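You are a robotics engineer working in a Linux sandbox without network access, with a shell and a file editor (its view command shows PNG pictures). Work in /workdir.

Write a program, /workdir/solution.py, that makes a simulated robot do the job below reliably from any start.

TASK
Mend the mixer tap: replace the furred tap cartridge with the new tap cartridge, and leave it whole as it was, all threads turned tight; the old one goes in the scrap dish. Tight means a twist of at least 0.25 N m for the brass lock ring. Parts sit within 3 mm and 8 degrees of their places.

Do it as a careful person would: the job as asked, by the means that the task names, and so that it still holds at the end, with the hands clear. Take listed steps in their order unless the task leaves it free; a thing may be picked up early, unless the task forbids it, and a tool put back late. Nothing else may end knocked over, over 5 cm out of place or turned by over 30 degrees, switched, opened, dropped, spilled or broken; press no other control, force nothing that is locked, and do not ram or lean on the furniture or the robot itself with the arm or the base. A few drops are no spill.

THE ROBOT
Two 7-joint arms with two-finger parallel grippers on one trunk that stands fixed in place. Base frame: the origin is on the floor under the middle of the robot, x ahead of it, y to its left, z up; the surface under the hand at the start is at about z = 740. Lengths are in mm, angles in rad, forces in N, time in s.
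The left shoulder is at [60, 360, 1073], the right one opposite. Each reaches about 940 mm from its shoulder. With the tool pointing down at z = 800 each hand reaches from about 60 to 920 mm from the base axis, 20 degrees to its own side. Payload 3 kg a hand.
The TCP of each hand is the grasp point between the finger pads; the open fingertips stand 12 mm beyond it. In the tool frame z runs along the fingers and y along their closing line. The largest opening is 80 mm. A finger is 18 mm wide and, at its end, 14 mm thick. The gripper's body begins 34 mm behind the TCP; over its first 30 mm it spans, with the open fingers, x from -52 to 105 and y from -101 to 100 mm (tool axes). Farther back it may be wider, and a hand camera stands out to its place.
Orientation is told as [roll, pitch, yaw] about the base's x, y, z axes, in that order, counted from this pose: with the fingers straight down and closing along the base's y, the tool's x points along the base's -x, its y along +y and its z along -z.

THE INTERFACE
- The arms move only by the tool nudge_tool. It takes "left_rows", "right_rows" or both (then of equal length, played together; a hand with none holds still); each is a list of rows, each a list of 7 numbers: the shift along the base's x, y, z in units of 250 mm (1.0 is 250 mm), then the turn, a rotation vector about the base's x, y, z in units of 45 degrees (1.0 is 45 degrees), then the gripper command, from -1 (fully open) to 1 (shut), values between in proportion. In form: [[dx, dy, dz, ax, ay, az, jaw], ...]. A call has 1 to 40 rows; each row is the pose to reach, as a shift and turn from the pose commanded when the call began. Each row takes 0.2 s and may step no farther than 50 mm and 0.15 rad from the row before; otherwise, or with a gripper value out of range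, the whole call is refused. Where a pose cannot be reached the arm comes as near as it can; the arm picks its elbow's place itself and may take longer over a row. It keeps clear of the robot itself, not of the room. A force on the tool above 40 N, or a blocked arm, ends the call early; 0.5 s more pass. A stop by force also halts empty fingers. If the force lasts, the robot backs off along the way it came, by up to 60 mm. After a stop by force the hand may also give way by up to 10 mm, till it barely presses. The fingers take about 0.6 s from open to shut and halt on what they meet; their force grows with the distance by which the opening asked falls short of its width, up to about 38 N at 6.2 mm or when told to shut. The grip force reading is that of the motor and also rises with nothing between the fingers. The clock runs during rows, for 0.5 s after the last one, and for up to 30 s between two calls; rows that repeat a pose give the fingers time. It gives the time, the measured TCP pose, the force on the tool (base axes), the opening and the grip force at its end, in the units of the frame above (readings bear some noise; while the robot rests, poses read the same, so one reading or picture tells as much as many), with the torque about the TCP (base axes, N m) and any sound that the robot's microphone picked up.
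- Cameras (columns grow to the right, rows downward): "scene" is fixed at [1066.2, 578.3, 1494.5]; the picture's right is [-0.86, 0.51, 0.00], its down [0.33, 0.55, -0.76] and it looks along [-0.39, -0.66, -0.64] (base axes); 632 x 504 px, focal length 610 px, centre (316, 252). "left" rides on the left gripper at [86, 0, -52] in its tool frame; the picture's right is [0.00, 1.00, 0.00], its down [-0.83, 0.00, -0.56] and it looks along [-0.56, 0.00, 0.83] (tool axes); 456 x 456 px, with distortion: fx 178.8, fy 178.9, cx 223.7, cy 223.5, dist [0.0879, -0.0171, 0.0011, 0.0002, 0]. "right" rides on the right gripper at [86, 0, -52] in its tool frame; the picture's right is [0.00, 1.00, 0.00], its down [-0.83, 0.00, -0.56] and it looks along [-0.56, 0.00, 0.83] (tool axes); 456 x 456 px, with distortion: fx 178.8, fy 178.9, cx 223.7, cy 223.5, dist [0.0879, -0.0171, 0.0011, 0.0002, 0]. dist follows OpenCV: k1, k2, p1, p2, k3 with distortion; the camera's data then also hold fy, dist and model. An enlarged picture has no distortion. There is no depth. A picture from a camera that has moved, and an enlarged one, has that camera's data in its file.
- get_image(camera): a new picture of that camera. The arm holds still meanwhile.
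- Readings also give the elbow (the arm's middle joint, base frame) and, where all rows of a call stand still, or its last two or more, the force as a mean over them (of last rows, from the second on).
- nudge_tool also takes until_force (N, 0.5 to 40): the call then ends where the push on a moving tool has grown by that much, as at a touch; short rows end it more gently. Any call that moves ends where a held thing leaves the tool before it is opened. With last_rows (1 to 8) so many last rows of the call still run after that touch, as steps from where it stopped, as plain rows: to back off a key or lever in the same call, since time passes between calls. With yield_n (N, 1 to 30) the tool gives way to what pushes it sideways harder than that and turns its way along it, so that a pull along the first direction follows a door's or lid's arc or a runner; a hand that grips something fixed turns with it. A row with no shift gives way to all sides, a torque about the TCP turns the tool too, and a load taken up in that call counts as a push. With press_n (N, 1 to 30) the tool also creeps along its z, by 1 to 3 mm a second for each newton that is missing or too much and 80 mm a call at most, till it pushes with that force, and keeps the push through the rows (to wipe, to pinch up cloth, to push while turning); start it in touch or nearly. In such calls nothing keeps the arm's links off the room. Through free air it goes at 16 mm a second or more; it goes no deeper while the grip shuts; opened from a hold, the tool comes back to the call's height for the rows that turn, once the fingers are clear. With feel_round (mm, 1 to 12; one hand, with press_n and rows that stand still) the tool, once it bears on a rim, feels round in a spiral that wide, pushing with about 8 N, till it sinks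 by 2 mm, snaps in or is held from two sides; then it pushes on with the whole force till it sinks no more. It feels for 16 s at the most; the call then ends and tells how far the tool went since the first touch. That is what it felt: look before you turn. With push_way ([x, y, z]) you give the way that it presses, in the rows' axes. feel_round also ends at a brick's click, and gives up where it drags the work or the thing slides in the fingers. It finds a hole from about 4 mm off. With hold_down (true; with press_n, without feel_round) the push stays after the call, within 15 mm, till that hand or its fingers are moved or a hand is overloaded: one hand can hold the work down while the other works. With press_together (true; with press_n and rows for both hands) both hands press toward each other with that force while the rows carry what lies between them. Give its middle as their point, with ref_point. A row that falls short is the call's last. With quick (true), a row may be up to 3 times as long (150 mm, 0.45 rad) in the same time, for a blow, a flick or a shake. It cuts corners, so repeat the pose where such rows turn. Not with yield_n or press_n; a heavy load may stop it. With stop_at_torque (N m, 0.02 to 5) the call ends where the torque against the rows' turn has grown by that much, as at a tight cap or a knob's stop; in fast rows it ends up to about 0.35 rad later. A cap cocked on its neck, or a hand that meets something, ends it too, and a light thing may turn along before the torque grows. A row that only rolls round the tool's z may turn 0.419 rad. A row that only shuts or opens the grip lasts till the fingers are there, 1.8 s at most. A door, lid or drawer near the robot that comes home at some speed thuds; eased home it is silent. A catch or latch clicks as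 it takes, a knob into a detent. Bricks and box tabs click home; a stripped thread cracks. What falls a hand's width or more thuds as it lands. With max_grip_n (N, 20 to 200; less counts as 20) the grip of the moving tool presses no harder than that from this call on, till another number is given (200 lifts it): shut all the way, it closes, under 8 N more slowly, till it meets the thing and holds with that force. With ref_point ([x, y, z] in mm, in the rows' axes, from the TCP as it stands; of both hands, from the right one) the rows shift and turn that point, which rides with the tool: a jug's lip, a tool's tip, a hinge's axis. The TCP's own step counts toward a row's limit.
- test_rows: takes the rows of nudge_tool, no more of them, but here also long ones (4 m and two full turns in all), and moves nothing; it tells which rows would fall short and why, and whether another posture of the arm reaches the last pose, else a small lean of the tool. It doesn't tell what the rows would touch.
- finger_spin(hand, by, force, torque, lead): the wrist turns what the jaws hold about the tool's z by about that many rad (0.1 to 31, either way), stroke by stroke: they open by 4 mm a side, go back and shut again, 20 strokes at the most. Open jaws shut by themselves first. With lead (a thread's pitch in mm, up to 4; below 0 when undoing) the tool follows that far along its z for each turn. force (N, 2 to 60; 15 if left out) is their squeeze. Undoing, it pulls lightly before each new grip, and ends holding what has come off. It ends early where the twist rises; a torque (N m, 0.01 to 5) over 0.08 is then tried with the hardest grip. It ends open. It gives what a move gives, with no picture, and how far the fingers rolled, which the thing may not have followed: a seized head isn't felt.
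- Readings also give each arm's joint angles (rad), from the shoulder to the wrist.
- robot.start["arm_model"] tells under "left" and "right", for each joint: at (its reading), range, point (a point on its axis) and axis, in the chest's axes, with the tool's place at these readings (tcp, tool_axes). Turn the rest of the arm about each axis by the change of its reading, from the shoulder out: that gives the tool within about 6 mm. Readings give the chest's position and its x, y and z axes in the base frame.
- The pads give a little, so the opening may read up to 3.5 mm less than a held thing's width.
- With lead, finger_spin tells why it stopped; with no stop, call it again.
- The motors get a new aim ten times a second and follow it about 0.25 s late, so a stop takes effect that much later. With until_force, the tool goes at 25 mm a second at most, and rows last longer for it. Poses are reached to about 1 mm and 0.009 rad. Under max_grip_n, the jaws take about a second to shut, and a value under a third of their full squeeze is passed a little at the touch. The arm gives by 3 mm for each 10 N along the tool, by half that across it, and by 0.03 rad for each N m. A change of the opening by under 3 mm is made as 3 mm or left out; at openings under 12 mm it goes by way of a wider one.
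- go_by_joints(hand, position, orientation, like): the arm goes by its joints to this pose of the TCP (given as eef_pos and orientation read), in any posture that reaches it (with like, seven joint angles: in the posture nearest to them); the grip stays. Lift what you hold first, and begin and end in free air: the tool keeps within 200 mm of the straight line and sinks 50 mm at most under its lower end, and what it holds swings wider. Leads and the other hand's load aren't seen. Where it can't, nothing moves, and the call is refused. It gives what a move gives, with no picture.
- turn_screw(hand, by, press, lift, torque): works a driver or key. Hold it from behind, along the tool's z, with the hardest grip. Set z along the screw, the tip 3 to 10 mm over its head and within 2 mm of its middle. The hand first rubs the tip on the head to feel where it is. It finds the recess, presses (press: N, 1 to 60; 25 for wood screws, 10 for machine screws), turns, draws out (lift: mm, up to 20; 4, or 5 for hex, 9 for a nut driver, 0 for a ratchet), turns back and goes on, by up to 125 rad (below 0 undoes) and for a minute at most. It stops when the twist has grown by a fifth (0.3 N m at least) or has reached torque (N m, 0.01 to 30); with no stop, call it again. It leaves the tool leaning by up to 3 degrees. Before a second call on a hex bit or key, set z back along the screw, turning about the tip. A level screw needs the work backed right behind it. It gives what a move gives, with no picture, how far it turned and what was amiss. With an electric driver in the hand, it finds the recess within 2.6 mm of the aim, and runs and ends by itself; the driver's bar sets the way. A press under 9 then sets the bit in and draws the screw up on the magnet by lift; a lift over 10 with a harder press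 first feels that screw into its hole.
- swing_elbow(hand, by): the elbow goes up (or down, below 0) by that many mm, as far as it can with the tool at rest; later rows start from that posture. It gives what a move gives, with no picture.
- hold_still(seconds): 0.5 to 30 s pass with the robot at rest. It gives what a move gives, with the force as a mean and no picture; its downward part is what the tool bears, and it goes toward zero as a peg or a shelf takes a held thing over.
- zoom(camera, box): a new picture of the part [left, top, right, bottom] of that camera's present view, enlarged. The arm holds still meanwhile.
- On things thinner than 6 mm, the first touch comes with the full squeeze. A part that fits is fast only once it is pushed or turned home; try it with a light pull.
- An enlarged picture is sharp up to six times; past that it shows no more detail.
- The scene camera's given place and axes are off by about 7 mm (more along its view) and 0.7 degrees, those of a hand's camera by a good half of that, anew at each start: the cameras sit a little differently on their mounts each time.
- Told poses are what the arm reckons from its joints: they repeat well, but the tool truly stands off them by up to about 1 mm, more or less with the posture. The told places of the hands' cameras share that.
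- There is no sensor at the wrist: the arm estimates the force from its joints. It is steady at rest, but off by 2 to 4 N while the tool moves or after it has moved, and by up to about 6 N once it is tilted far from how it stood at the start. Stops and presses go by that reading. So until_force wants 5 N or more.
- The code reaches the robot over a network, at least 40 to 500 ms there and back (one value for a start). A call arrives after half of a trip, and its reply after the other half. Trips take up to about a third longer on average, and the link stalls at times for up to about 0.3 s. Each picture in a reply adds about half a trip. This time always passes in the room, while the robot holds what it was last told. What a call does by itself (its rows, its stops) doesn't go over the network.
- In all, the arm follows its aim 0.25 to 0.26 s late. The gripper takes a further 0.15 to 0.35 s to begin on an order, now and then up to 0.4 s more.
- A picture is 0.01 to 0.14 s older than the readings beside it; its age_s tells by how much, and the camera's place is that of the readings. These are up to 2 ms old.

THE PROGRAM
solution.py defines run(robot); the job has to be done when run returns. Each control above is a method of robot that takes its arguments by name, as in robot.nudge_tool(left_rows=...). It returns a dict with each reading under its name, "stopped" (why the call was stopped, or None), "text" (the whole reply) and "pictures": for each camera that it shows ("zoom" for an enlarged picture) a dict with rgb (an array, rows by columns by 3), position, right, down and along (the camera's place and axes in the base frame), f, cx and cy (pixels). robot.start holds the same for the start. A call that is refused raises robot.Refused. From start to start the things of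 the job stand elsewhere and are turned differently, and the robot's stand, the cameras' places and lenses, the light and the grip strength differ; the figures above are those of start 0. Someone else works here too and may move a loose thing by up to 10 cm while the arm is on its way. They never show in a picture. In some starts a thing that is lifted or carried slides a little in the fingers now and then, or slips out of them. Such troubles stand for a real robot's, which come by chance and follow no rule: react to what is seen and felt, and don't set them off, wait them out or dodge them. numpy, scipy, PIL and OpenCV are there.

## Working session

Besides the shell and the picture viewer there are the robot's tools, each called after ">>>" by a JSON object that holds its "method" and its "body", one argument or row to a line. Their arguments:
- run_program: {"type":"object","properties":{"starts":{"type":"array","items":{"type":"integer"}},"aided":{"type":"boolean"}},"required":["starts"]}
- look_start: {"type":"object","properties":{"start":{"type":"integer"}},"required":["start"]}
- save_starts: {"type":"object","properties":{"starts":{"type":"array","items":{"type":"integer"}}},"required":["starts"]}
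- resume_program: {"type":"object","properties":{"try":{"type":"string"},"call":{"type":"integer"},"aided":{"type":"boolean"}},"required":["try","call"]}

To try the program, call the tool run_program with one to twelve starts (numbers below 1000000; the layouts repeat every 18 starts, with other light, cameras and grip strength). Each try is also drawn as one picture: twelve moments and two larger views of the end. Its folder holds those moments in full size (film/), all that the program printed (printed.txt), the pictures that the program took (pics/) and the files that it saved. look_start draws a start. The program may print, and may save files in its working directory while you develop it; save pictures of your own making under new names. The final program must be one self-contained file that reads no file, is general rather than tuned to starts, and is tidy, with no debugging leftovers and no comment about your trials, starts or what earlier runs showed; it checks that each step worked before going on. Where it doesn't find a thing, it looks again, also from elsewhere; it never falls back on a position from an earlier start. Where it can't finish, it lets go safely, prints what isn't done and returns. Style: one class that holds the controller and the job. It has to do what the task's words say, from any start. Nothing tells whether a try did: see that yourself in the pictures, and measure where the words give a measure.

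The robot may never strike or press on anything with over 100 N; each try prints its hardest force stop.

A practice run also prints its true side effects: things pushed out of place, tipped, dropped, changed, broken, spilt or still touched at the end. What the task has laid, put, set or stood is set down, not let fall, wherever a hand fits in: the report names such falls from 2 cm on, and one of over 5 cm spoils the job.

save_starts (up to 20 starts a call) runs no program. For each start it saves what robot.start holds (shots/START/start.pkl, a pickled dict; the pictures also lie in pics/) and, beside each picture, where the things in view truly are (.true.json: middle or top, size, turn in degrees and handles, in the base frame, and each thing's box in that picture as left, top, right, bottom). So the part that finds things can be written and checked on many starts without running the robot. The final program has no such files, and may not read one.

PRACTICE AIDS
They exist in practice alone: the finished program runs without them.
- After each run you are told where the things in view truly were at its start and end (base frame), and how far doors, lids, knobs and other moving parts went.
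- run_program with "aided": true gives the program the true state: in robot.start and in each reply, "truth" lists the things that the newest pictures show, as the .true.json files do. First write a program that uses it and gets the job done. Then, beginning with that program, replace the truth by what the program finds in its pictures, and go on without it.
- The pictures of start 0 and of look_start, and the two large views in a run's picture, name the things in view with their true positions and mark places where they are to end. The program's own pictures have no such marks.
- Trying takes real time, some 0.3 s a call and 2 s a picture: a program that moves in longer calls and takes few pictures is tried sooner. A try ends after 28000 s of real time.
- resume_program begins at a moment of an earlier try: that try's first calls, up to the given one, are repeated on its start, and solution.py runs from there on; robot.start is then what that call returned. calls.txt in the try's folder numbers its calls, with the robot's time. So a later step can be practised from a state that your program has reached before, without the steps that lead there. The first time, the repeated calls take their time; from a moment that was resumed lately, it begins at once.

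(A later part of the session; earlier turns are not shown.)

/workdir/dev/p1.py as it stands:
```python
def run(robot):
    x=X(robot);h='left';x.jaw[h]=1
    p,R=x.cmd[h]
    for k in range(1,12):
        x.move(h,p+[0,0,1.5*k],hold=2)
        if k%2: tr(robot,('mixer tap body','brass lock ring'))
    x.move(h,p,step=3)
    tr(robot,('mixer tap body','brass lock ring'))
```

```bash
cd /workdir && wc -l p1.py p2.py dev.py && cat p1.py
```

```text
  362 p1.py
  865 p2.py
   64 dev.py
 1291 total
"""Mends a mixer tap: strips it, swaps the cartridge and builds it up again. Lengths in mm, angles in rad."""
from collections import namedtuple
from itertools import product

import cv2
import numpy as np
from scipy.ndimage import map_coordinates
from scipy.optimize import least_squares, minimize
from scipy.spatial.transform import Rotation

HANDS = ("left", "right")
UP = np.array([0.0, 0.0, 1.0])
TOOL_DOWN = Rotation.from_matrix(np.diag([-1.0, 1.0, -1.0]))
TABLE_Z, MAT_Z, CARRY_Z, HIGH_Z = 740.0, 752.0, 965.0, 1080.0
MEETING_POINT = np.array([520.0, 0.0, 1180.0])
ATTEMPTS = 6

# Where a thing is: the middle of its foot and its attitude.
Place = namedtuple("Place", "foot turn")
# A picture without distortion: the camera's place, its axes as columns, focal length and centre.
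View = namedtuple("View", "rgb eye axes f centre")
# How a thing looks. outside, bore: (height, radius) profiles of a turned body; rims: its sharp circles as
# (height, radius[, y]); boxes: (x from, x to, y from, y to, z from, z to); lines: further edges as runs of points.
Shape = namedtuple("Shape", "outside bore rims boxes lines", defaults=((),) * 5)
# How a part is handled. seat: the height of its foot on the tap; hold: of the grip over that foot.
Part = namedtuple("Part", "seat height hold width opening")
# How a thing is looked for: its colour and the height at which that shows, its radius, the yaw after which it
# looks the same again, and the least score of its edges.
Looks = namedtuple("Looks", "colour height radius period score")


def rounded_rim(half_x, half_y, corner, height):
    """The straight runs of a level rectangle with rounded corners."""
    return ([[(side * half_x, y, height) for y in (corner - half_y, half_y - corner)] for side in (-1, 1)]
            + [[(x, side * half_y, height) for x in (corner - half_x, half_x - corner)] for side in (-1, 1)])


def on_leaflet(y, way):
    """The point of the leaflet, which leans back from its foot, that lies so far along it and up it."""
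    return -way * np.sin(LEAFLET_LEAN), y, way * np.cos(LEAFLET_LEAN)


LEAFLET_HALF, LEAFLET_LENGTH, LEAFLET_LEAN = 210.0, 306.0, np.pi / 6
# Its side edges and the printed frames of its lower half as (y, way up, y, way up).
LEAFLET_LINES = [(-210, 0, -210, 143), (210, 0, 210, 143), (-201, 143, 201, 143), (-101, 11, -101, 200),
                 (0, 143, 0, 200), (101, 143, 101, 200), (51, 11, 51, 143), (102, 16, 102, 121),
                 (191, 16, 191, 121), (102, 16, 191, 16), (102, 121, 191, 121)]
CARTRIDGE = Shape(outside=[(0, 12.4), (29.5, 12.4), (29.6, 8.8), (43.6, 8.8)],
                  rims=[(0, 12.4), (29.5, 12.4), (29.6, 8.8), (43.6, 8.6)],
                  boxes=[(-3.9, 3.9, -3.9, 3.9, 43.6, 60.6), (-2.8, 2.8, 12, 14.5, 3, 23.5),
                         (-2.8, 2.8, -14.5, -12, 3, 23.5)])
SHAPES = {
    "mat": Shape(boxes=[(-140, 140, -230, 230, 0, 12)]),
    "tray": Shape(lines=rounded_rim(150, 115, 30, 28) + rounded_rim(143, 108, 25, 28)),
    "leaflet": Shape(lines=[[on_leaflet(*line[:2]), on_leaflet(*line[2:])] for line in LEAFLET_LINES]),
    "dish": Shape(lines=rounded_rim(50, 50, 10, 21) + rounded_rim(47, 47, 8, 22)),
    "tap": Shape(outside=[(30, 23.3), (110, 23.3)], boxes=[(-60, 60, -70, 70, 0, 30)]),
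    "seat": Shape(outside=[(80, 23.3), (110.6, 23.3), (110.7, 17), (123, 17)],
                  bore=[(97, 13), (121.6, 13), (123, 14.1)],
                  rims=[(110.6, 23.2), (123, 17), (123, 14.1), (121.6, 13)]),
    "lever": Shape(outside=[(0, 21.1), (20.2, 21.1), (25, 16)],
                   rims=[(0, 21.1), (20.2, 21), (25, 16), (25.2, 2.5, 4), (25.2, 2.5, -4)],
                   lines=[[(20, side * 10.7, 24.5), (72, side * 8, 31)] for side in (-1, 1)]),
    "dome": Shape(outside=[(0, 23.5), (14, 23.4), (18, 23), (21, 22), (24, 20.4), (26, 17.2), (27.4, 13)],
                  bore=[(0, 21.5), (20, 21), (24.3, 17), (24.4, 10.4), (27.5, 10.4)],
                  rims=[(0, 23.5), (0, 21.5), (27.4, 10.4), (24.4, 10.4)]),
    "ring": Shape(outside=[(0, 20.3), (16, 20.3), (17, 19.5)], bore=[(0, 17), (13, 17), (13.1, 10.2), (17, 10.2)],
                  rims=[(0, 20.3), (0, 17), (17, 19.5), (17, 10.2)]),
    "old cartridge": CARTRIDGE,
    "new cartridge": CARTRIDGE,
}
PARTS = {
    "lever": Part(894.0, 25.0, 13.5, 42.3, 60.0),
    "dome": Part(863.0, 27.0, 13.5, 46.9, 64.0),
    "ring": Part(865.0, 17.0, 13.5, 40.0, 56.0),
    "old cartridge": Part(849.0, 62.0, 44.0, 16.8, 42.0),
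    "new cartridge": Part(849.0, 62.0, 44.0, 16.8, 42.0),
}
# The room that each thing takes up, as boxes. The dish keeps room for the cartridge that will stand in it.
BULK = {
    "mat": [(-140, 140, -230, 230, 0, 12)],
    "tray": [(-150, 150, -115, 115, 0, 30), (-125, 125, -102, 102, 0, 60), (-90, 90, -75, 75, 0, 118)],
    "leaflet": [(-193, on_leaflet(0, way - 17)[0], -LEAFLET_HALF, LEAFLET_HALF, 0, on_leaflet(0, way)[2])
                for way in np.linspace(17, LEAFLET_LENGTH, 18)],
    "dish": [(-51, 51, -51, 51, 0, 23), (-20, 20, -20, 20, 0, 68)],
    "tap": [(-61, 61, -71, 71, 0, 31), (-27, 120, -27, 27, 0, 175)],
    "lever": [(-22, 76, -22, 22, 0, 32)],
    "dome": [(-24, 24, -24, 24, 0, 28)],
    "ring": [(-21, 21, -21, 21, 0, 17)],
    "old cartridge": [(-13, 13, -15, 15, 0, 62)],
    "new cartridge": [(-13, 13, -15, 15, 0, 62)],
}
LOOKS = {
    "mat": Looks("green", 12.0, 270.0, np.pi, 0.17),
    "tray": Looks("teal", 60.0, 190.0, np.pi, 0.10),
    "dish": Looks("red", 12.0, 70.0, np.pi / 2, 0.13),
    "tap": Looks("wood", 30.0, 92.0, np.pi, 0.11),
    "lever": Looks("any", 14.0, 28.0, 2 * np.pi, 0.115),
    "dome": Looks("any", 14.0, 28.0, 0.0, 0.10),
    "ring": Looks("any", 9.0, 26.0, 0.0, 0.15),
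    "old cartridge": Looks("any", 22.0, 36.0, np.pi, 0.105),
    "new cartridge": Looks("deep blue", 22.0, 36.0, np.pi, 0.105),
}
THREAD_PITCH, DOT_GAP, DOT_Z = 1.5, 8.0, 919.2
# Points on the gripper's body and on the wrist, in the tool's frame.
HAND_BODY = (list(product(np.linspace(-32, 32, 5), np.linspace(-101, 101, 15), [-31.0]))
             + list(product(np.linspace(-52, 105, 12), (-24, -8, 8, 24), [-31.0]))
             + list(product((-60, 0, 60), (-60, 0, 60), (-130, -180, -230))))
MAP_CORNER, MAP_STEP, MAP_CELLS = np.array([200.0, -800.0]), 2.0, (500, 800)
EDGE_DIRECTIONS = 16


# ---------------------------------------------------------------------- geometry

def spin(angle):
    """The turn about the vertical."""
    return Rotation.from_rotvec(UP * angle)


def wrap(angle, period=2 * np.pi):
    """The angle nearest to zero among those a whole number of periods away."""
    return (angle + period / 2) % period - period / 2


def yaw_of(turn):
    """The part of a turn that goes about the vertical."""
    _, _, z, w = turn.as_quat()
    return wrap(2 * np.arctan2(z, w))


def heading(vector):
    return np.arctan2(vector[1], vector[0])


def is_upright(place):
    return place.turn.apply(UP)[2] > 0.7


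def unit(vector):
    return vector / np.linalg.norm(vector)


def local(points, place):
    """Points as seen from a place."""
    return place.turn.inv().apply(points - place.foot)


def corners(box, place):
    return place.foot + place.turn.apply(list(product(box[0:2], box[2:4], box[4:6])))


def cells(points):
    """The cells of a height map over which points lie."""
    index = np.round((points[..., :2] - MAP_CORNER) / MAP_STEP)
    return np.clip(index, 0, np.subtract(MAP_CELLS, 1)).astype(np.int32)


def height_map(things, margin):
    """A map of how high these things, given by name and place, stand when widened by a margin."""
    heights = np.full(MAP_CELLS, TABLE_Z, np.float32)
    boxes = [corners(box, place) for name, place in things.items() for box in BULK[name]]
    for box in sorted(boxes, key=lambda box: box[:, 2].max()):
        cv2.fillConvexPoly(heights, cv2.convexHull(cells(box)[:, ::-1].copy()), box[:, 2].max())
    size = 2 * round(abs(margin) / MAP_STEP) + 1
    spread = cv2.dilate if margin > 0 else cv2.erode
    return spread(heights, cv2.getStructuringElement(cv2.MORPH_ELLIPSE, (size, size)))


def heights_at(skyline, points):
    index = cells(points)
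    return skyline[index[..., 0], index[..., 1]]


def hand_fits(skyline, point, turn, opening):
    """Whether fingers, gripper body and wrist stay above a height map in this pose."""
    fingers = [(x, side * (opening / 2 + y), 12.0) for x, side, y in product((-9, 9), (-1, 1), (0, 14))]
    points = point + (turn * TOOL_DOWN).apply(fingers + HAND_BODY)
    return bool(np.all(points[:, 2] > heights_at(skyline, points)))


def is_inside(shape, points):
    x, y, z = np.moveaxis(points, -1, 0)
    inside = np.zeros(x.shape, bool)
    if shape.outside:
        radius = np.hypot(x, y)
        inside = radius < np.interp(z, *np.transpose(shape.outside), left=0, right=0) - 0.2
        if shape.bore:
            inside &= radius > np.interp(z, *np.transpose(shape.bore), left=-1, right=-1) + 0.2
    for x0, x1, y0, y1, z0, z1 in shape.boxes:
        inside |= (x0 < x) & (x < x1) & (y0 < y) & (y < y1) & (z0 < z) & (z < z1)
    return inside


def edge_runs(shape, eye):
    """The edges and the silhouette of a shape as runs of points, for an eye in the shape's frame."""
    runs = [np.array(line, float) for line in shape.lines]
    angles = np.linspace(0, 2 * np.pi, 73)
    for height, radius, *offset in shape.rims:
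        runs.append(np.c_[radius * np.cos(angles), radius * np.sin(angles) + sum(offset), np.full(73, height)])
    for x0, x1, y0, y1, z0, z1 in shape.boxes:
        corners = [(x0, y0), (x1, y0), (x1, y1), (x0, y1), (x0, y0)]
        runs += [np.array([(*one, z), (*other, z)]) for z in (z0, z1) for one, other in zip(corners, corners[1:])]
        runs += [np.array([(x, y, z0), (x, y, z1)]) for x, y in corners[:4]]
    for low, high in zip(shape.outside, shape.outside[1:]):
        heights, radii = np.array([low, high], float).T
        cosine = (radii[0] + np.diff(radii) / np.diff(heights) * (eye[2] - heights[0])) / np.hypot(*eye[:2])
        if abs(cosine[0]) < 1:
            for angle in np.arctan2(eye[1], eye[0]) + np.array([-1, 1]) * np.arccos(cosine):
                runs.append(np.c_[radii * np.cos(angle), radii * np.sin(angle), heights])
    return runs


def visible_edges(model, eye, place, spacing):
    """Middles and spans of short edge pieces that an eye sees of a model, a list of (shape, height) at a place."""
    eye = local(eye, place)
    middles, spans = [], []
    for shape, height in model:
        for run in edge_runs(shape, eye - UP * height):
            length = np.r_[0, np.cumsum(np.linalg.norm(np.diff(run, axis=0), axis=1))]
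            steps = np.linspace(0, length[-1], int(np.ceil(length[-1] / spacing)) + 1)
            points = np.transpose([np.interp(steps, length, column) for column in run.T]) + UP * height
            middles.append((points[1:] + points[:-1]) / 2)
            spans.append(np.diff(points, axis=0))
    middles, spans = np.concatenate(middles), np.concatenate(spans)
    sight = (eye - middles) / np.linalg.norm(eye - middles, axis=1, keepdims=True)
    rays = middles[:, None] + sight[:, None] * np.geomspace(0.8, 120, 40)[:, None]
    hidden = np.any([is_inside(shape, rays - UP * height).any(axis=1) for shape, height in model], axis=0)
    return place.turn.apply(middles[~hidden]), place.turn.apply(spans[~hidden])


# ---------------------------------------------------------------------- pictures

def view_of(picture, mount_error=(0, 0, 0, 0, 0, 0)):
    """A picture with its camera's data, corrected by a shift and a turn in the camera's own axes."""
    axes = np.transpose([picture["right"], picture["down"], picture["along"]])
    return View(np.ascontiguousarray(picture["rgb"], np.uint8), picture["position"] + axes @ mount_error[:3],
                axes @ Rotation.from_rotvec(mount_error[3:]).as_matrix(), picture["f"],
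                np.array([picture["cx"], picture["cy"]]))


def pixels(view, points):
    seen = (points - view.eye) @ view.axes
    return view.centre + view.f * seen[..., :2] / np.maximum(seen[..., 2:], 1.0)


def on_level(view, pixel, height):
    """The point at a height that a pixel shows."""
    ray = view.axes @ np.r_[(pixel - view.centre) / view.f, 1.0]
    return view.eye + ray * (height - view.eye[2]) / min(ray[2], -0.01)


def patches(view, colour, level=0.0):
    """Centres and areas in pixels of the patches of a colour, the largest first; level asks for a deeper tint."""
    image = np.log(cv2.GaussianBlur(view.rgb.astype(np.float32), (0, 0), 1.0) + 8)
    red, green, blue = np.moveaxis(image, -1, 0)
    tint = {"red": np.minimum(red - green - 0.3, (red - green) / 2 - (green - blue)),
            "blue": np.minimum(blue - red - 0.3, blue - green - 0.1),
            "deep blue": np.minimum(blue - red - 0.55, blue - green - 0.28),
            "green": np.minimum(green - red - 0.15, green - blue + 0.1),
            "teal": np.minimum(green - red - 0.45, blue - red - 0.4),
            "wood": np.minimum(red - green - 0.15, green - blue - 0.3),
            "any": np.abs(image - np.log(cv2.medianBlur(view.rgb, 51) + 8.0)).max(axis=2) - 0.3}[colour]
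    if colour == "any":
        tint = cv2.morphologyEx(tint, cv2.MORPH_CLOSE, np.ones((5, 5)))
    mask = cv2.morphologyEx((tint > level).astype(np.uint8), cv2.MORPH_OPEN, np.ones((3, 3)))
    found = []
    for contour in cv2.findContours(mask, cv2.RETR_EXTERNAL, cv2.CHAIN_APPROX_NONE)[0]:
        moments = cv2.moments(cv2.convexHull(contour))
        if moments["m00"] > 8:
            found.append((np.array([moments["m10"], moments["m01"]]) / moments["m00"], moments["m00"]))
    return sorted(found, key=lambda patch: -patch[1])


def lever_dots(view, height):
    """The pixels of the red and the blue dot on the lever's top, or None."""
    best, least = None, 1.0
    for level in (0.0, 0.2, 0.4):
        for (red, red_area), (blue, blue_area) in product(patches(view, "red", level), patches(view, "blue", level)):
            gap = np.linalg.norm(on_level(view, red, height) - on_level(view, blue, height))
            size = np.sqrt(red_area * blue_area) / (0.24 * np.sum((red - blue) ** 2) + 1)
            misfit = np.abs(np.log([(gap / DOT_GAP) ** 2 + 1e-6, red_area / blue_area, size])).sum()
            if misfit < least:
                best, least = np.array([red, blue]), misfit
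    return best


def edge_maps(view, blur):
    """For each direction, how clearly an edge with that normal passes through each pixel."""
    image = cv2.GaussianBlur(np.sqrt(view.rgb.astype(np.float32) + 10), (0, 0), 1.2)
    dx, dy = cv2.Sobel(image, -1, 1, 0), cv2.Sobel(image, -1, 0, 1)
    xx, xy, yy = (dx * dx).sum(axis=2), (dx * dy).sum(axis=2), (dy * dy).sum(axis=2)
    strength = np.sqrt(xx + yy)
    ridge = np.maximum(strength - cv2.GaussianBlur(strength, (0, 0), 2.5), 0)
    ridge /= ridge + 0.15 * strength + 0.6 * np.median(strength) + 0.02
    normal = np.arctan2(2 * xy, xx - yy) / 2
    return np.array([cv2.GaussianBlur(ridge * np.cos(normal - step * np.pi / EDGE_DIRECTIONS) ** 24, (0, 0), blur)
                     for step in range(EDGE_DIRECTIONS)], np.float32)


def edge_score(view, maps, feet, middles, spans, strict=False):
    """How well edge pieces lie on a picture's edges, for each of several feet from which they are counted.

    The strict score is a geometric mean, which stays low unless the pieces are borne out all round."""
    at = pixels(view, feet[:, None] + middles)
    along = pixels(view, feet.mean(axis=0) + middles + spans) - pixels(view, feet.mean(axis=0) + middles)
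    direction = np.round(np.arctan2(along[:, 0], -along[:, 1]) / np.pi * EDGE_DIRECTIONS) % EDGE_DIRECTIONS
    values = map_coordinates(maps, [np.broadcast_to(direction, at.shape[:-1]), at[..., 1], at[..., 0]], order=1)
    weights = np.linalg.norm(along, axis=1)
    weights /= weights.sum() + 1e-6
    return np.exp(np.log(values + 0.03) @ weights) - 0.03 if strict else values @ weights


def match(view, model, guesses, reach, free_yaw=True):
    """Slides a model, level and within a reach, from each guessed place onto a picture: the best (score, place)."""
    pixel = np.linalg.norm(guesses[0].foot - view.eye) / view.f
    step = max(reach / 18, 2.5 * pixel)
    coarse, fine = edge_maps(view, 0.6 * step / pixel), edge_maps(view, 1.0)
    line = step * np.arange(-int(reach / step), int(reach / step) + 1)
    grid = np.array(list(product(line, line, [0.0])))
    starts = []
    for guess in guesses:
        edges = visible_edges(model, view.eye, guess, 12 * pixel)
        scores = edge_score(view, coarse, guess.foot + grid, *edges, strict=True)
        for _ in range(3):
            best = grid[scores.argmax()]
            starts.append((scores.max(), Place(guess.foot + best, guess.turn)))
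            scores[np.linalg.norm(grid - best, axis=1) < 2.5 * step] = -1
    fits = [settle(view, fine, model, settle(view, coarse, model, start, step, free_yaw)[1], 1.5 * pixel, free_yaw)
            for _, start in sorted(starts, key=lambda start: -start[0])[:6]]
    return max(fits, key=lambda fit: fit[0])


def settle(view, maps, model, place, step, free_yaw):
    """Climbs from a place to the nearest one at which a model lies best on the edges: (strict score, place)."""
    middles, spans = visible_edges(model, view.eye, place, 6 * np.linalg.norm(place.foot - view.eye) / view.f)
    per_mm = free_yaw / np.linalg.norm(middles[:, :2], axis=1).mean()

    def score(change, strict=False):
        turn, foot = spin(change[2] * per_mm), place.foot + [[*change[:2], 0]]
        return edge_score(view, maps, foot, turn.apply(middles), turn.apply(spans), strict)[0]

    best = minimize(lambda change: -score(change), np.zeros(3), method="Nelder-Mead",
                    options=dict(initial_simplex=np.eye(4, 3, -1) * step, xatol=step / 15, fatol=1.0)).x
    return score(best, strict=True), Place(place.foot + [*best[:2], 0], spin(best[2] * per_mm) * place.turn)


def fit_mount(pictures, dots, top):
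    """The camera error and the tap's place that best explain the lever's dots in several pictures, and the misfit."""
    def misfits(values):
        error, middle, yaw = values[:6], values[6:9], values[9]
        points = middle + np.outer([-0.5, 0.5], spin(yaw).apply([0, DOT_GAP, 0]))
        rows = []
        for picture, seen in zip(pictures, dots):
            view = view_of(picture, error)
            red, blue = (pixels(view, points) - seen) * np.linalg.norm(middle - view.eye) / view.f
            rows += [(red + blue) / 0.3, (blue - red) / 0.05]
        return np.r_[np.ravel(rows), error / [4, 4, 6, 0.007, 0.007, 0.007], (middle[2] - DOT_Z) / 0.7]

    red, blue = (on_level(view_of(pictures[0]), dot, DOT_Z) for dot in dots[0])
    yaw = np.arctan2(red[0] - blue[0], blue[1] - red[1])
    fit = least_squares(misfits, np.r_[np.zeros(6), top, yaw], x_scale="jac")
    return np.sqrt(np.mean(fit.fun ** 2)), fit.x[:6], Place(np.r_[fit.x[6:8], MAT_Z], spin(fit.x[9]))
```

```bash
cd /workdir && sed -n 1,420p p2.py
```

```text
class TapMender:
    """The controller of both arms and the job that it does."""

    def __init__(self, robot):
        self.robot = robot
        self.now = robot.start
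        self.opening = {hand: 80.0 for hand in HANDS}
        self.aim = {hand: (self.tcp(hand), self.turn(hand)) for hand in HANDS}
        self.places = {}
        self.fitted = ["old cartridge", "ring", "dome", "lever"]
        self.held = {hand: None for hand in HANDS}
        self.main = None
        self.lens = {hand: robot.start["pictures"][hand] for hand in HANDS}
        self.mount = {hand: self.mount_of(hand) for hand in HANDS}
        self.mount_error = {hand: np.zeros(6) for hand in HANDS}
        model = robot.start["arm_model"]
        chest = np.array(robot.start["chest position"])
        self.shoulder = {hand: chest + model[hand]["point"][0] for hand in HANDS}
        self.roll_sign = {hand: -np.sign(np.dot(model[hand]["axis"][6], model[hand]["tool_axes"][2]))
                          for hand in HANDS}
        self.roll_range = {hand: np.sort(self.roll_sign[hand] * np.array(model[hand]["range"][6]))
                           for hand in HANDS}
        joints = np.array(model["left"]["point"])
        self.upper_arm = np.linalg.norm(joints[3] - joints[0])
        self.forearm = np.linalg.norm(joints[4] - joints[3])
        to_tcp = np.array(model["left"]["tcp"]) - joints[4]
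        self.wrist_length = np.dot(to_tcp, model["left"]["tool_axes"][2])
        self.wrist_offset = np.sqrt(to_tcp @ to_tcp - self.wrist_length ** 2)

    # ------------------------------------------------------------------ readings

    def tcp(self, hand):
        return np.array(self.now[hand + "_eef_pos"], float)

    def turn(self, hand):
        return Rotation.from_euler("xyz", self.now[hand + "_orientation"])

    def width(self, hand):
        return self.now[hand + "_gripper_width"]

    def bearing(self, hand, point):
        """The direction in which the arm has to stretch toward a point."""
        return heading(point - self.shoulder[hand])

    def yaw(self, hand):
        """The hand's turn about the vertical, counted on through whole turns by the last joint."""
        rough = self.bearing(hand, self.tcp(hand)) + self.roll_sign[hand] * self.now[hand + "_joint angles"][6]
        return rough + wrap(yaw_of(self.turn(hand)) - rough)

    def mount_of(self, hand):
        """The place and the axes of a hand's camera in the frame of that hand."""
        view = view_of(self.lens[hand])
        back = self.turn(hand).inv().as_matrix()
        return back @ (view.eye - self.tcp(hand)), back @ view.axes

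    # ------------------------------------------------------------------ reach and clearance

    def wrist(self, hand, point, lean=0.0):
        """Where the wrist is with the TCP at a point and the fingers leaning outward."""
        angle = self.bearing(hand, point)
        out = np.array([np.cos(angle), np.sin(angle), 0.0])
        along = out * np.sin(lean) - UP * np.cos(lean)
        return point - self.wrist_length * along - self.wrist_offset * (out * np.cos(lean) + UP * np.sin(lean))

    def slack(self, hand, point, lean=0.0):
        """How much farther the arm could comfortably stretch."""
        stretch = np.linalg.norm(self.wrist(hand, point, lean) - self.shoulder[hand])
        return self.upper_arm + self.forearm - 10.0 - stretch

    def lean(self, hand, point):
        """The least outward lean of the fingers with which the hand reaches a point."""
        for lean in np.arange(0.0, 0.6, 0.01):
            if self.slack(hand, point, lean) >= 0:
                angle = self.bearing(hand, point)
                return Rotation.from_rotvec(lean * np.array([np.sin(angle), -np.cos(angle), 0.0]))
        raise RuntimeError(f"the {hand} hand cannot reach {np.round(point)}")

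    def yaw_range(self, hand, point, margin=0.35):
        return self.bearing(hand, point) + self.roll_range[hand] + [margin, -margin]

    def usable_yaw(self, hand, point, yaw, period=2 * np.pi):
        """The yaw nearest to straight ahead that equals the given one and that the wrist allows, or None."""
        low, high = self.yaw_range(hand, point, 0.2)
        options = [option for option in wrap(yaw, period) + period * np.arange(-2, 3) if low <= option <= high]
        return min(options, key=abs) if options else None

    def forearm_clearance(self, hand, point):
        """Distance from the forearm, which bulges toward the robot's middle, to the leaflet's top edge."""
        if "leaflet" not in self.places:
            return np.inf
        shoulder, wrist = self.shoulder[hand], self.wrist(hand, point)
        span = min(np.linalg.norm(wrist - shoulder), self.upper_arm + self.forearm - 1.0)
        along = unit(wrist - shoulder)
        ahead = (span ** 2 + self.upper_arm ** 2 - self.forearm ** 2) / (2 * span)
        elbow = shoulder + along * ahead + unit(UP - along * along[2]) * np.sqrt(self.upper_arm ** 2 - ahead ** 2)
        inward = unit(np.cross(along, UP)) * np.sign(shoulder[1])
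        forearm = np.concatenate([np.linspace(elbow, wrist, 20) + inward * bulge for bulge in (0, 45, 90)])
        points = local(forearm, self.places["leaflet"]) - on_leaflet(0, LEAFLET_LENGTH)
        points[:, 1] = np.maximum(np.abs(points[:, 1]) - LEAFLET_HALF, 0)
        return np.linalg.norm(points, axis=1).min()

    def skyline(self, ignore, margin):
        return height_map({name: place for name, place in self.places.items() if name != ignore}, margin)

    def ground(self, point):
        """The height of the surface on which something would rest at a point."""
        for name, (half_x, half_y, height) in (("dish", (47, 47, 4)), ("tap", (60, 70, 30)), ("mat", (140, 230, 12))):
            if name in self.places and np.all(np.abs(local(point, self.places[name])[:2]) < (half_x, half_y)):
                return self.places[name].foot[2] + height
        return TABLE_Z

    def level_spots(self, hand):
        """The level spots that a hand reaches upright, those near the tap and clear of the leaflet first."""
        spots = []
        for offset in product(range(-90, 181, 12), range(-480, 481, 12), [0]):
            foot = self.places["tap"].foot + offset
            foot[2] = self.ground(foot)
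            point = foot + UP * 13.5
            if foot[2] <= MAT_Z and self.slack(hand, point) > 5 and self.forearm_clearance(hand, point) > 55:
                if all(self.ground(foot + corner) == foot[2] for corner in product((-27, 27), (-27, 27), [0])):
                    spots.append((np.linalg.norm(offset) + 12 * max(90 - self.forearm_clearance(hand, point), 0), foot))
        return [foot for _, foot in sorted(spots, key=lambda spot: spot[0])]

    def free_places(self, hand, name, spots, things):
        """Yields the places among these spots and things where a hand can set a part down and fetch it again."""
        part = PARTS[name]
        near, wide = height_map(things, 8.0), height_map(things, 14.0)
        x0, x1, y0, y1, _, _ = BULK[name][0]
        sole = np.array(list(product(np.linspace(x0, x1, 7), (y0, 0, y1), [0])))
        for foot, yaw in product(spots, (0, np.pi / 2, -np.pi / 2)):
            if (np.all(heights_at(wide, foot + spin(yaw).apply(sole)) <= foot[2] + 1)
                    and self.usable_yaw(hand, foot, yaw) is not None
                    and hand_fits(near, foot + UP * part.hold, spin(yaw), part.opening)):
                yield Place(foot, spin(yaw))

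    def free_place(self, hand, name):
        """The best free place for a part that leaves room for those that still have to come off the tap."""
        spots = self.level_spots(hand)
        others = {other: place for other, place in self.places.items() if other != name}
        for place in self.free_places(hand, name, spots, others):
            things = {**others, name: place}
            for other in self.fitted[:0:-1] if "old cartridge" in self.fitted else []:
                things[other] = next(self.free_places(hand, other, spots, things), None)
                if things[other] is None:
                    break
            else:
                return place
        raise RuntimeError(f"there is no free place for the {name}")

    # ------------------------------------------------------------------ moving

    def nudge(self, hand, shift=(0, 0, 0), turn=(0, 0, 0), pace=40.0, swing=0.14, rest=0, **options):
        """Shifts and turns the hand from its commanded pose; returns whether something stopped it."""
        shift, turn = np.asarray(shift, float), np.asarray(turn, float)
        count = int(np.clip(np.ceil(max(np.linalg.norm(shift) / pace, np.linalg.norm(turn) / swing)), 1, 40 - rest))
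        step = np.r_[shift / 250.0, turn / (np.pi / 4)] / count
        jaw = 1.0 - self.opening[hand] / 40.0
        rows = [(step * min(row, count)).tolist() + [jaw] for row in range(1, count + rest + 1)]
        self.now = self.robot.nudge_tool(**{hand + "_rows": rows}, **options)
        stopped = self.now["stopped"] is not None
        point, attitude = self.aim[hand]
        if not stopped:
            self.aim[hand] = (point + shift, Rotation.from_rotvec(turn) * attitude)
        elif "on the row's line" in self.now["text"] and shift.any() and not turn.any():
            self.aim[hand] = (point + unit(shift) * np.dot(self.tcp(hand) - point, unit(shift)), attitude)
        else:
            self.aim[hand] = (self.tcp(hand), self.turn(hand))
        name = self.held[hand]
        if name and ("left the tool" in self.now["text"] or self.width(hand) < 3.0):
            self.held[hand] = None
            raise RuntimeError(f"the {name} slipped out of the fingers")
        return stopped

    def jaws(self, hand, opening):
        self.opening[hand] = opening
        self.nudge(hand)

    def is_at_aim(self, hand):
        """Whether the unloaded hand stands where it was sent; if not, its aim is reckoned anew from the readings."""
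        point, attitude = self.aim[hand]
        if np.abs(point - self.tcp(hand)).max() < 1.6 and (attitude * self.turn(hand).inv()).magnitude() < 0.025:
            return True
        self.aim[hand] = (self.tcp(hand), self.turn(hand))
        return False

    def move(self, hand, point, turn):
        """Goes straight through free air to a pose."""
        for _ in range(3):
            start, attitude = self.aim[hand]
            if self.nudge(hand, point - start, (turn * attitude.inv()).as_rotvec()):
                raise RuntimeError(f"the {hand} hand was stopped: {self.now['stopped']}")
            if self.is_at_aim(hand):
                return
        if np.linalg.norm(point - self.tcp(hand)) > 4.0:
            raise RuntimeError(f"the {hand} hand did not get to {np.round(point)}")

    def rise(self, hand, by, pace=25.0):
        """Goes straight up out of a contact into free air."""
        self.nudge(hand, UP * by, pace=pace)
        self.is_at_aim(hand)

    def go(self, hand, point, yaw):
        """As move, with the fingers as nearly straight down as the reach allows."""
        here, now = self.tcp(hand), self.yaw(hand)
        if abs(yaw - now) > 2.8:
            self.go(hand, (here + point) / 2, (now + yaw) / 2)
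        self.move(hand, point, self.lean(hand, point) * spin(yaw))

    def gateway(self, hand, point):
        """The point higher than the leaflet, as near above the given one as an upright hand reaches."""
        gate = np.r_[point[:2], HIGH_Z]
        angle = self.bearing(hand, point)
        return gate + min(self.slack(hand, gate), 0.0) * np.array([np.cos(angle), np.sin(angle), 0.0])

    def travel(self, hand, point, yaw):
        """Goes up, across over everything on the table, and down to a pose."""
        here = self.tcp(hand)
        if np.linalg.norm(point[:2] - here[:2]) > 25.0 or abs(yaw - self.yaw(hand)) > 0.3:
            was_high, ends_high = here[2] > HIGH_Z - 10, point[2] > HIGH_Z - 10
            if here[2] < CARRY_Z - 15:
                self.go(hand, np.r_[here[:2], CARRY_Z], self.yaw(hand))
            if was_high != ends_high:
                self.go(hand, self.gateway(hand, point if was_high else here), yaw if was_high else self.yaw(hand))
            if point[2] < CARRY_Z - 15:
                self.go(hand, np.r_[point[:2], CARRY_Z], yaw)
        self.go(hand, point, yaw)

    def berth(self, hand):
        """The point, up and back on its own side, where a hand is out of the other's way."""
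        return self.shoulder[hand] * [1, 1.3, 0] + [400.0, 0.0, HIGH_Z + 30.0]

    def is_withdrawn(self, hand):
        return np.linalg.norm(self.tcp(hand) - self.berth(hand)) < 20

    def withdraw(self, hand):
        if not self.is_withdrawn(hand):
            self.travel(hand, self.berth(hand), 0.0)

    def take_turn(self, hand):
        """Clears the table for one hand."""
        self.withdraw(HANDS[hand == "left"])
        return hand

    def lower(self, hand, height, expected=None):
        """Lowers the hand to a height or to a touch; an early touch is tried again. Returns whether it touched."""
        expected = height if expected is None else expected
        for attempt in range(4):
            before = self.tcp(hand)[2]
            if not self.nudge(hand, UP * (height - self.aim[hand][0][2]), pace=3.0, until_force=6.0):
                return False
            if self.tcp(hand)[2] < expected + 1.5 or (attempt and before - self.tcp(hand)[2] < 1.5):
                break
        return True

    def roll(self, hand, angle, lead=0.0, swing=0.4, **options):
        """Turns the hand about its own axis, following a thread of the given pitch."""
        axis = self.aim[hand][1].apply(UP)
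        return self.nudge(hand, axis * lead * angle / (2 * np.pi), axis * angle, swing=swing, **options)

    # ------------------------------------------------------------------ looking

    def sight(self, hand, point):
        """The pixel at which a hand's camera shows a point, and the pixels per mm there."""
        lens, (eye, axes) = self.lens[hand], self.mount[hand]
        seen = (local(point, Place(self.tcp(hand), self.turn(hand))) - eye) @ axes - self.mount_error[hand][:3]
        depth = max(seen[2], 1.0)
        squared = min(seen[:2] @ seen[:2] / depth ** 2, 3.0)
        scale = lens["f"] * (1 + lens["dist"][0] * squared + lens["dist"][1] * squared ** 2) / depth
        return [lens["cx"], lens["cy"]] + scale * seen[:2], scale

    def is_in_sight(self, hand, point, radius):
        pixel, scale = self.sight(hand, point)
        half = len(self.lens[hand]["rgb"]) / 2
        return np.abs(pixel - half).max() + 1.5 * radius * scale < half

    def picture(self, hand, point=None, radius=0.0):
        """A picture from a hand's camera, enlarged to a radius round a point if one is given."""
        size = len(self.lens[hand]["rgb"])
        middle, half = np.array([size, size]) // 2, size // 2
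        if point is not None:
            pixel, scale = self.sight(hand, point)
            half = int(np.clip(radius * scale, size / 12, half))
            middle = np.clip(pixel, half, size - half).astype(int)
        return self.robot.zoom(camera=hand, box=np.r_[middle - half, middle + half].tolist())["pictures"]["zoom"]

    def look(self, hand, point=None, radius=0.0):
        return view_of(self.picture(hand, point, radius), self.mount_error[hand])

    def rests(self, name, middle):
        """The places that a thing may have if it rests with its middle over a point."""
        looks = LOOKS[name]
        ground = {"mat": TABLE_Z, "tray": TABLE_Z, "tap": MAT_Z}.get(name) or self.ground(middle)
        foot = np.r_[middle[:2], min(ground, MAT_Z) if name == "dish" else ground]
        yaws = np.arange(-looks.period / 2, looks.period / 2 + 1e-6, 10.0 / looks.radius)
        places = [Place(foot, spin(yaw)) for yaw in yaws]
        if name in ("lever", "dome", "ring"):
            over = Rotation.from_euler("xy", [np.pi, -0.08 * (name == "lever")])
            places += [Place(foot + UP * (PARTS[name].height + 0.7), spin(yaw) * over) for yaw in yaws]
        if name in PARTS and name != "lever":
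            for yaw, roll in product(np.arange(-np.pi, np.pi, 0.3), (-0.7, 0.0, 0.7) if looks.period else (0.0,)):
                turn = Rotation.from_euler("zyz", [roll, np.pi / 2, yaw])
                centre = foot + UP * SHAPES[name].outside[0][1]
                places.append(Place(centre - turn.apply(UP * 0.4 * PARTS[name].height), turn))
        return places

    def recognise(self, hand, name, middle, reach):
        """Looks closely for a thing within a reach of a point; returns its place or None."""
        looks, model = LOOKS[name], [(SHAPES[name], 0)]
        view = self.look(hand, np.r_[middle[:2], self.ground(middle) + looks.height], 1.2 * looks.radius + reach)
        score, place = match(view, model, self.rests(name, middle), reach, name in PARTS or looks.period > 0)
        if name in PARTS and looks.period:
            turned = [Place(place.foot, spin(yaw) * place.turn) for yaw in np.arange(-0.24, 0.25, 0.04)]
            score, place = max((score, place), match(view, model, turned, 1.5), key=lambda fit: fit[0])
        self.note('recognise', hand, name, score, place, view)
        return place if score > looks.score else None

    def spot(self, hand, name):
        """Looks for a thing from where the hand is, by its colour first; returns its place or None."""
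        looks, view = LOOKS[name], self.look(hand)
        middles = [on_level(view, pixel, MAT_Z + looks.height) for pixel, _ in patches(view, looks.colour)]
        middles = [middle for middle in middles if self.may_lie_at(name, middle)][:4]
        if looks.colour == "any":
            middles = [middle for middle in middles if np.linalg.norm(middle - view.eye) < 480]
        for middle in middles:
            place = self.recognise(hand, name, middle, 15.0 + 0.3 * looks.radius)
            if place is not None:
                return place
        return None

    def may_lie_at(self, name, point):
        """Whether a point is on the part of the table where a thing is worth looking for."""
        if name in ("mat", "tray"):
            return np.all(np.abs(point[:2] - [700, 0]) < [350, 750])
        x, y, _ = local(point, self.places["mat"])
        taken = LOOKS[name].colour == "any" and heights_at(self.skyline(name, 0.0), point) > MAT_Z
        return -165 < x < 300 and abs(y) < 520 and not taken

    def lookouts(self, hand):
        """Points from which the hand's camera oversees the table."""
        side = np.sign(self.shoulder[hand][1])
        return [np.array([x, side * y, HIGH_Z + 20]) for x, y in ((560, 0), (560, 220), (690, 130), (520, -170), (690, 330))]

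    def find(self, hand, name):
        """Looks for a thing, from here and then from one lookout after another; notes and returns its place."""
        self.places.pop(name, None)
        for lookout in [None] + self.lookouts(hand):
            if lookout is not None:
                self.travel(hand, lookout, 0.0)
            place = self.spot(hand, name)
            if place is not None:
                self.places[name] = place
                return place
        return None

    def search(self, hand, name):
        """As find, for a thing that has to be there."""
        place = self.find(hand, name)
        if place is None:
            raise RuntimeError(f"the {name} is nowhere to be seen")
        return place

    def confirm(self, hand, name, reach=12.0):
        """Looks whether a thing is still in its place, and searches for it if not; returns where it is."""
        before = self.places[name]
        middle = before.foot + before.turn.apply(UP * LOOKS[name].height)
        place = self.recognise(hand, name, middle, reach) or self.search(hand, name)
        if not LOOKS[name].period and is_upright(before) and is_upright(place):
            place = Place(place.foot, before.turn)
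        self.places[name] = place
        return place

    def find_leaflet(self, hand):
        """Fits the leaflet, which stands behind the mat, by its printed frames."""
        mat = self.places["mat"].foot
        guesses = [Place(mat + [-165, y, 0], spin(yaw))
                   for y, yaw in product(range(-150, 151, 30), np.arange(-0.15, 0.16, 0.05))]
        for x in (-160, -110, -60):
            self.travel(hand, mat * [1, 1, 0] + [x, 0, HIGH_Z + 20], 0.0)
            view = self.look(hand)
            score, place = match(view, [(SHAPES["leaflet"], 0)], guesses, 20.0)
            self.note('leaflet', hand, 'leaflet', score, place, view)
            if score > 0.11:
                self.places["leaflet"] = place
                return
        raise RuntimeError("the leaflet cannot be made out")

    def on_axis(self, height):
        return np.r_[self.places["tap"].foot[:2], height]

    def calibrate(self, hand):
        """Works out how a hand's camera truly sits, from views of the lever's dots from two sides and two heights."""
        about = -2.6 * np.sign(self.shoulder[hand][1])
        for _ in range(3):
            self.over_block(hand, DOT_Z + 130, 0.0)
            top = self.on_axis(DOT_Z)
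            lean = self.lean(hand, top + UP * 130)
            pictures = []
            for distance, yaw in ((130, 0.0), (130, about), (42, about), (42, 0.0)):
                if abs(yaw - self.yaw(hand)) > 1:
                    self.roll(hand, yaw - self.yaw(hand))
                else:
                    self.move(hand, top + lean.apply(UP) * distance, lean * spin(yaw))
                pictures.append(self.picture(hand, top, 36.0))
            dots = [lever_dots(view_of(picture), DOT_Z) for picture in pictures]
            if all(pair is not None for pair in dots):
                misfit, error, place = fit_mount(pictures, dots, top)
                self.note('calibrate', hand, 'tap', misfit, place, error)
                if misfit < 3.0:
                    self.mount_error[hand], self.places["tap"] = error, place
                    return
        raise RuntimeError(f"the {hand} camera could not be set by the lever's dots")

    def over_block(self, hand, height, yaw):
        """Goes over the tap, wherever it stands by now, and fixes its place by the block."""
        for _ in range(4):
            before = self.places["tap"]
            self.travel(hand, self.on_axis(height), yaw)
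            view = self.look(hand, before.foot + UP * 30, 120.0)
```

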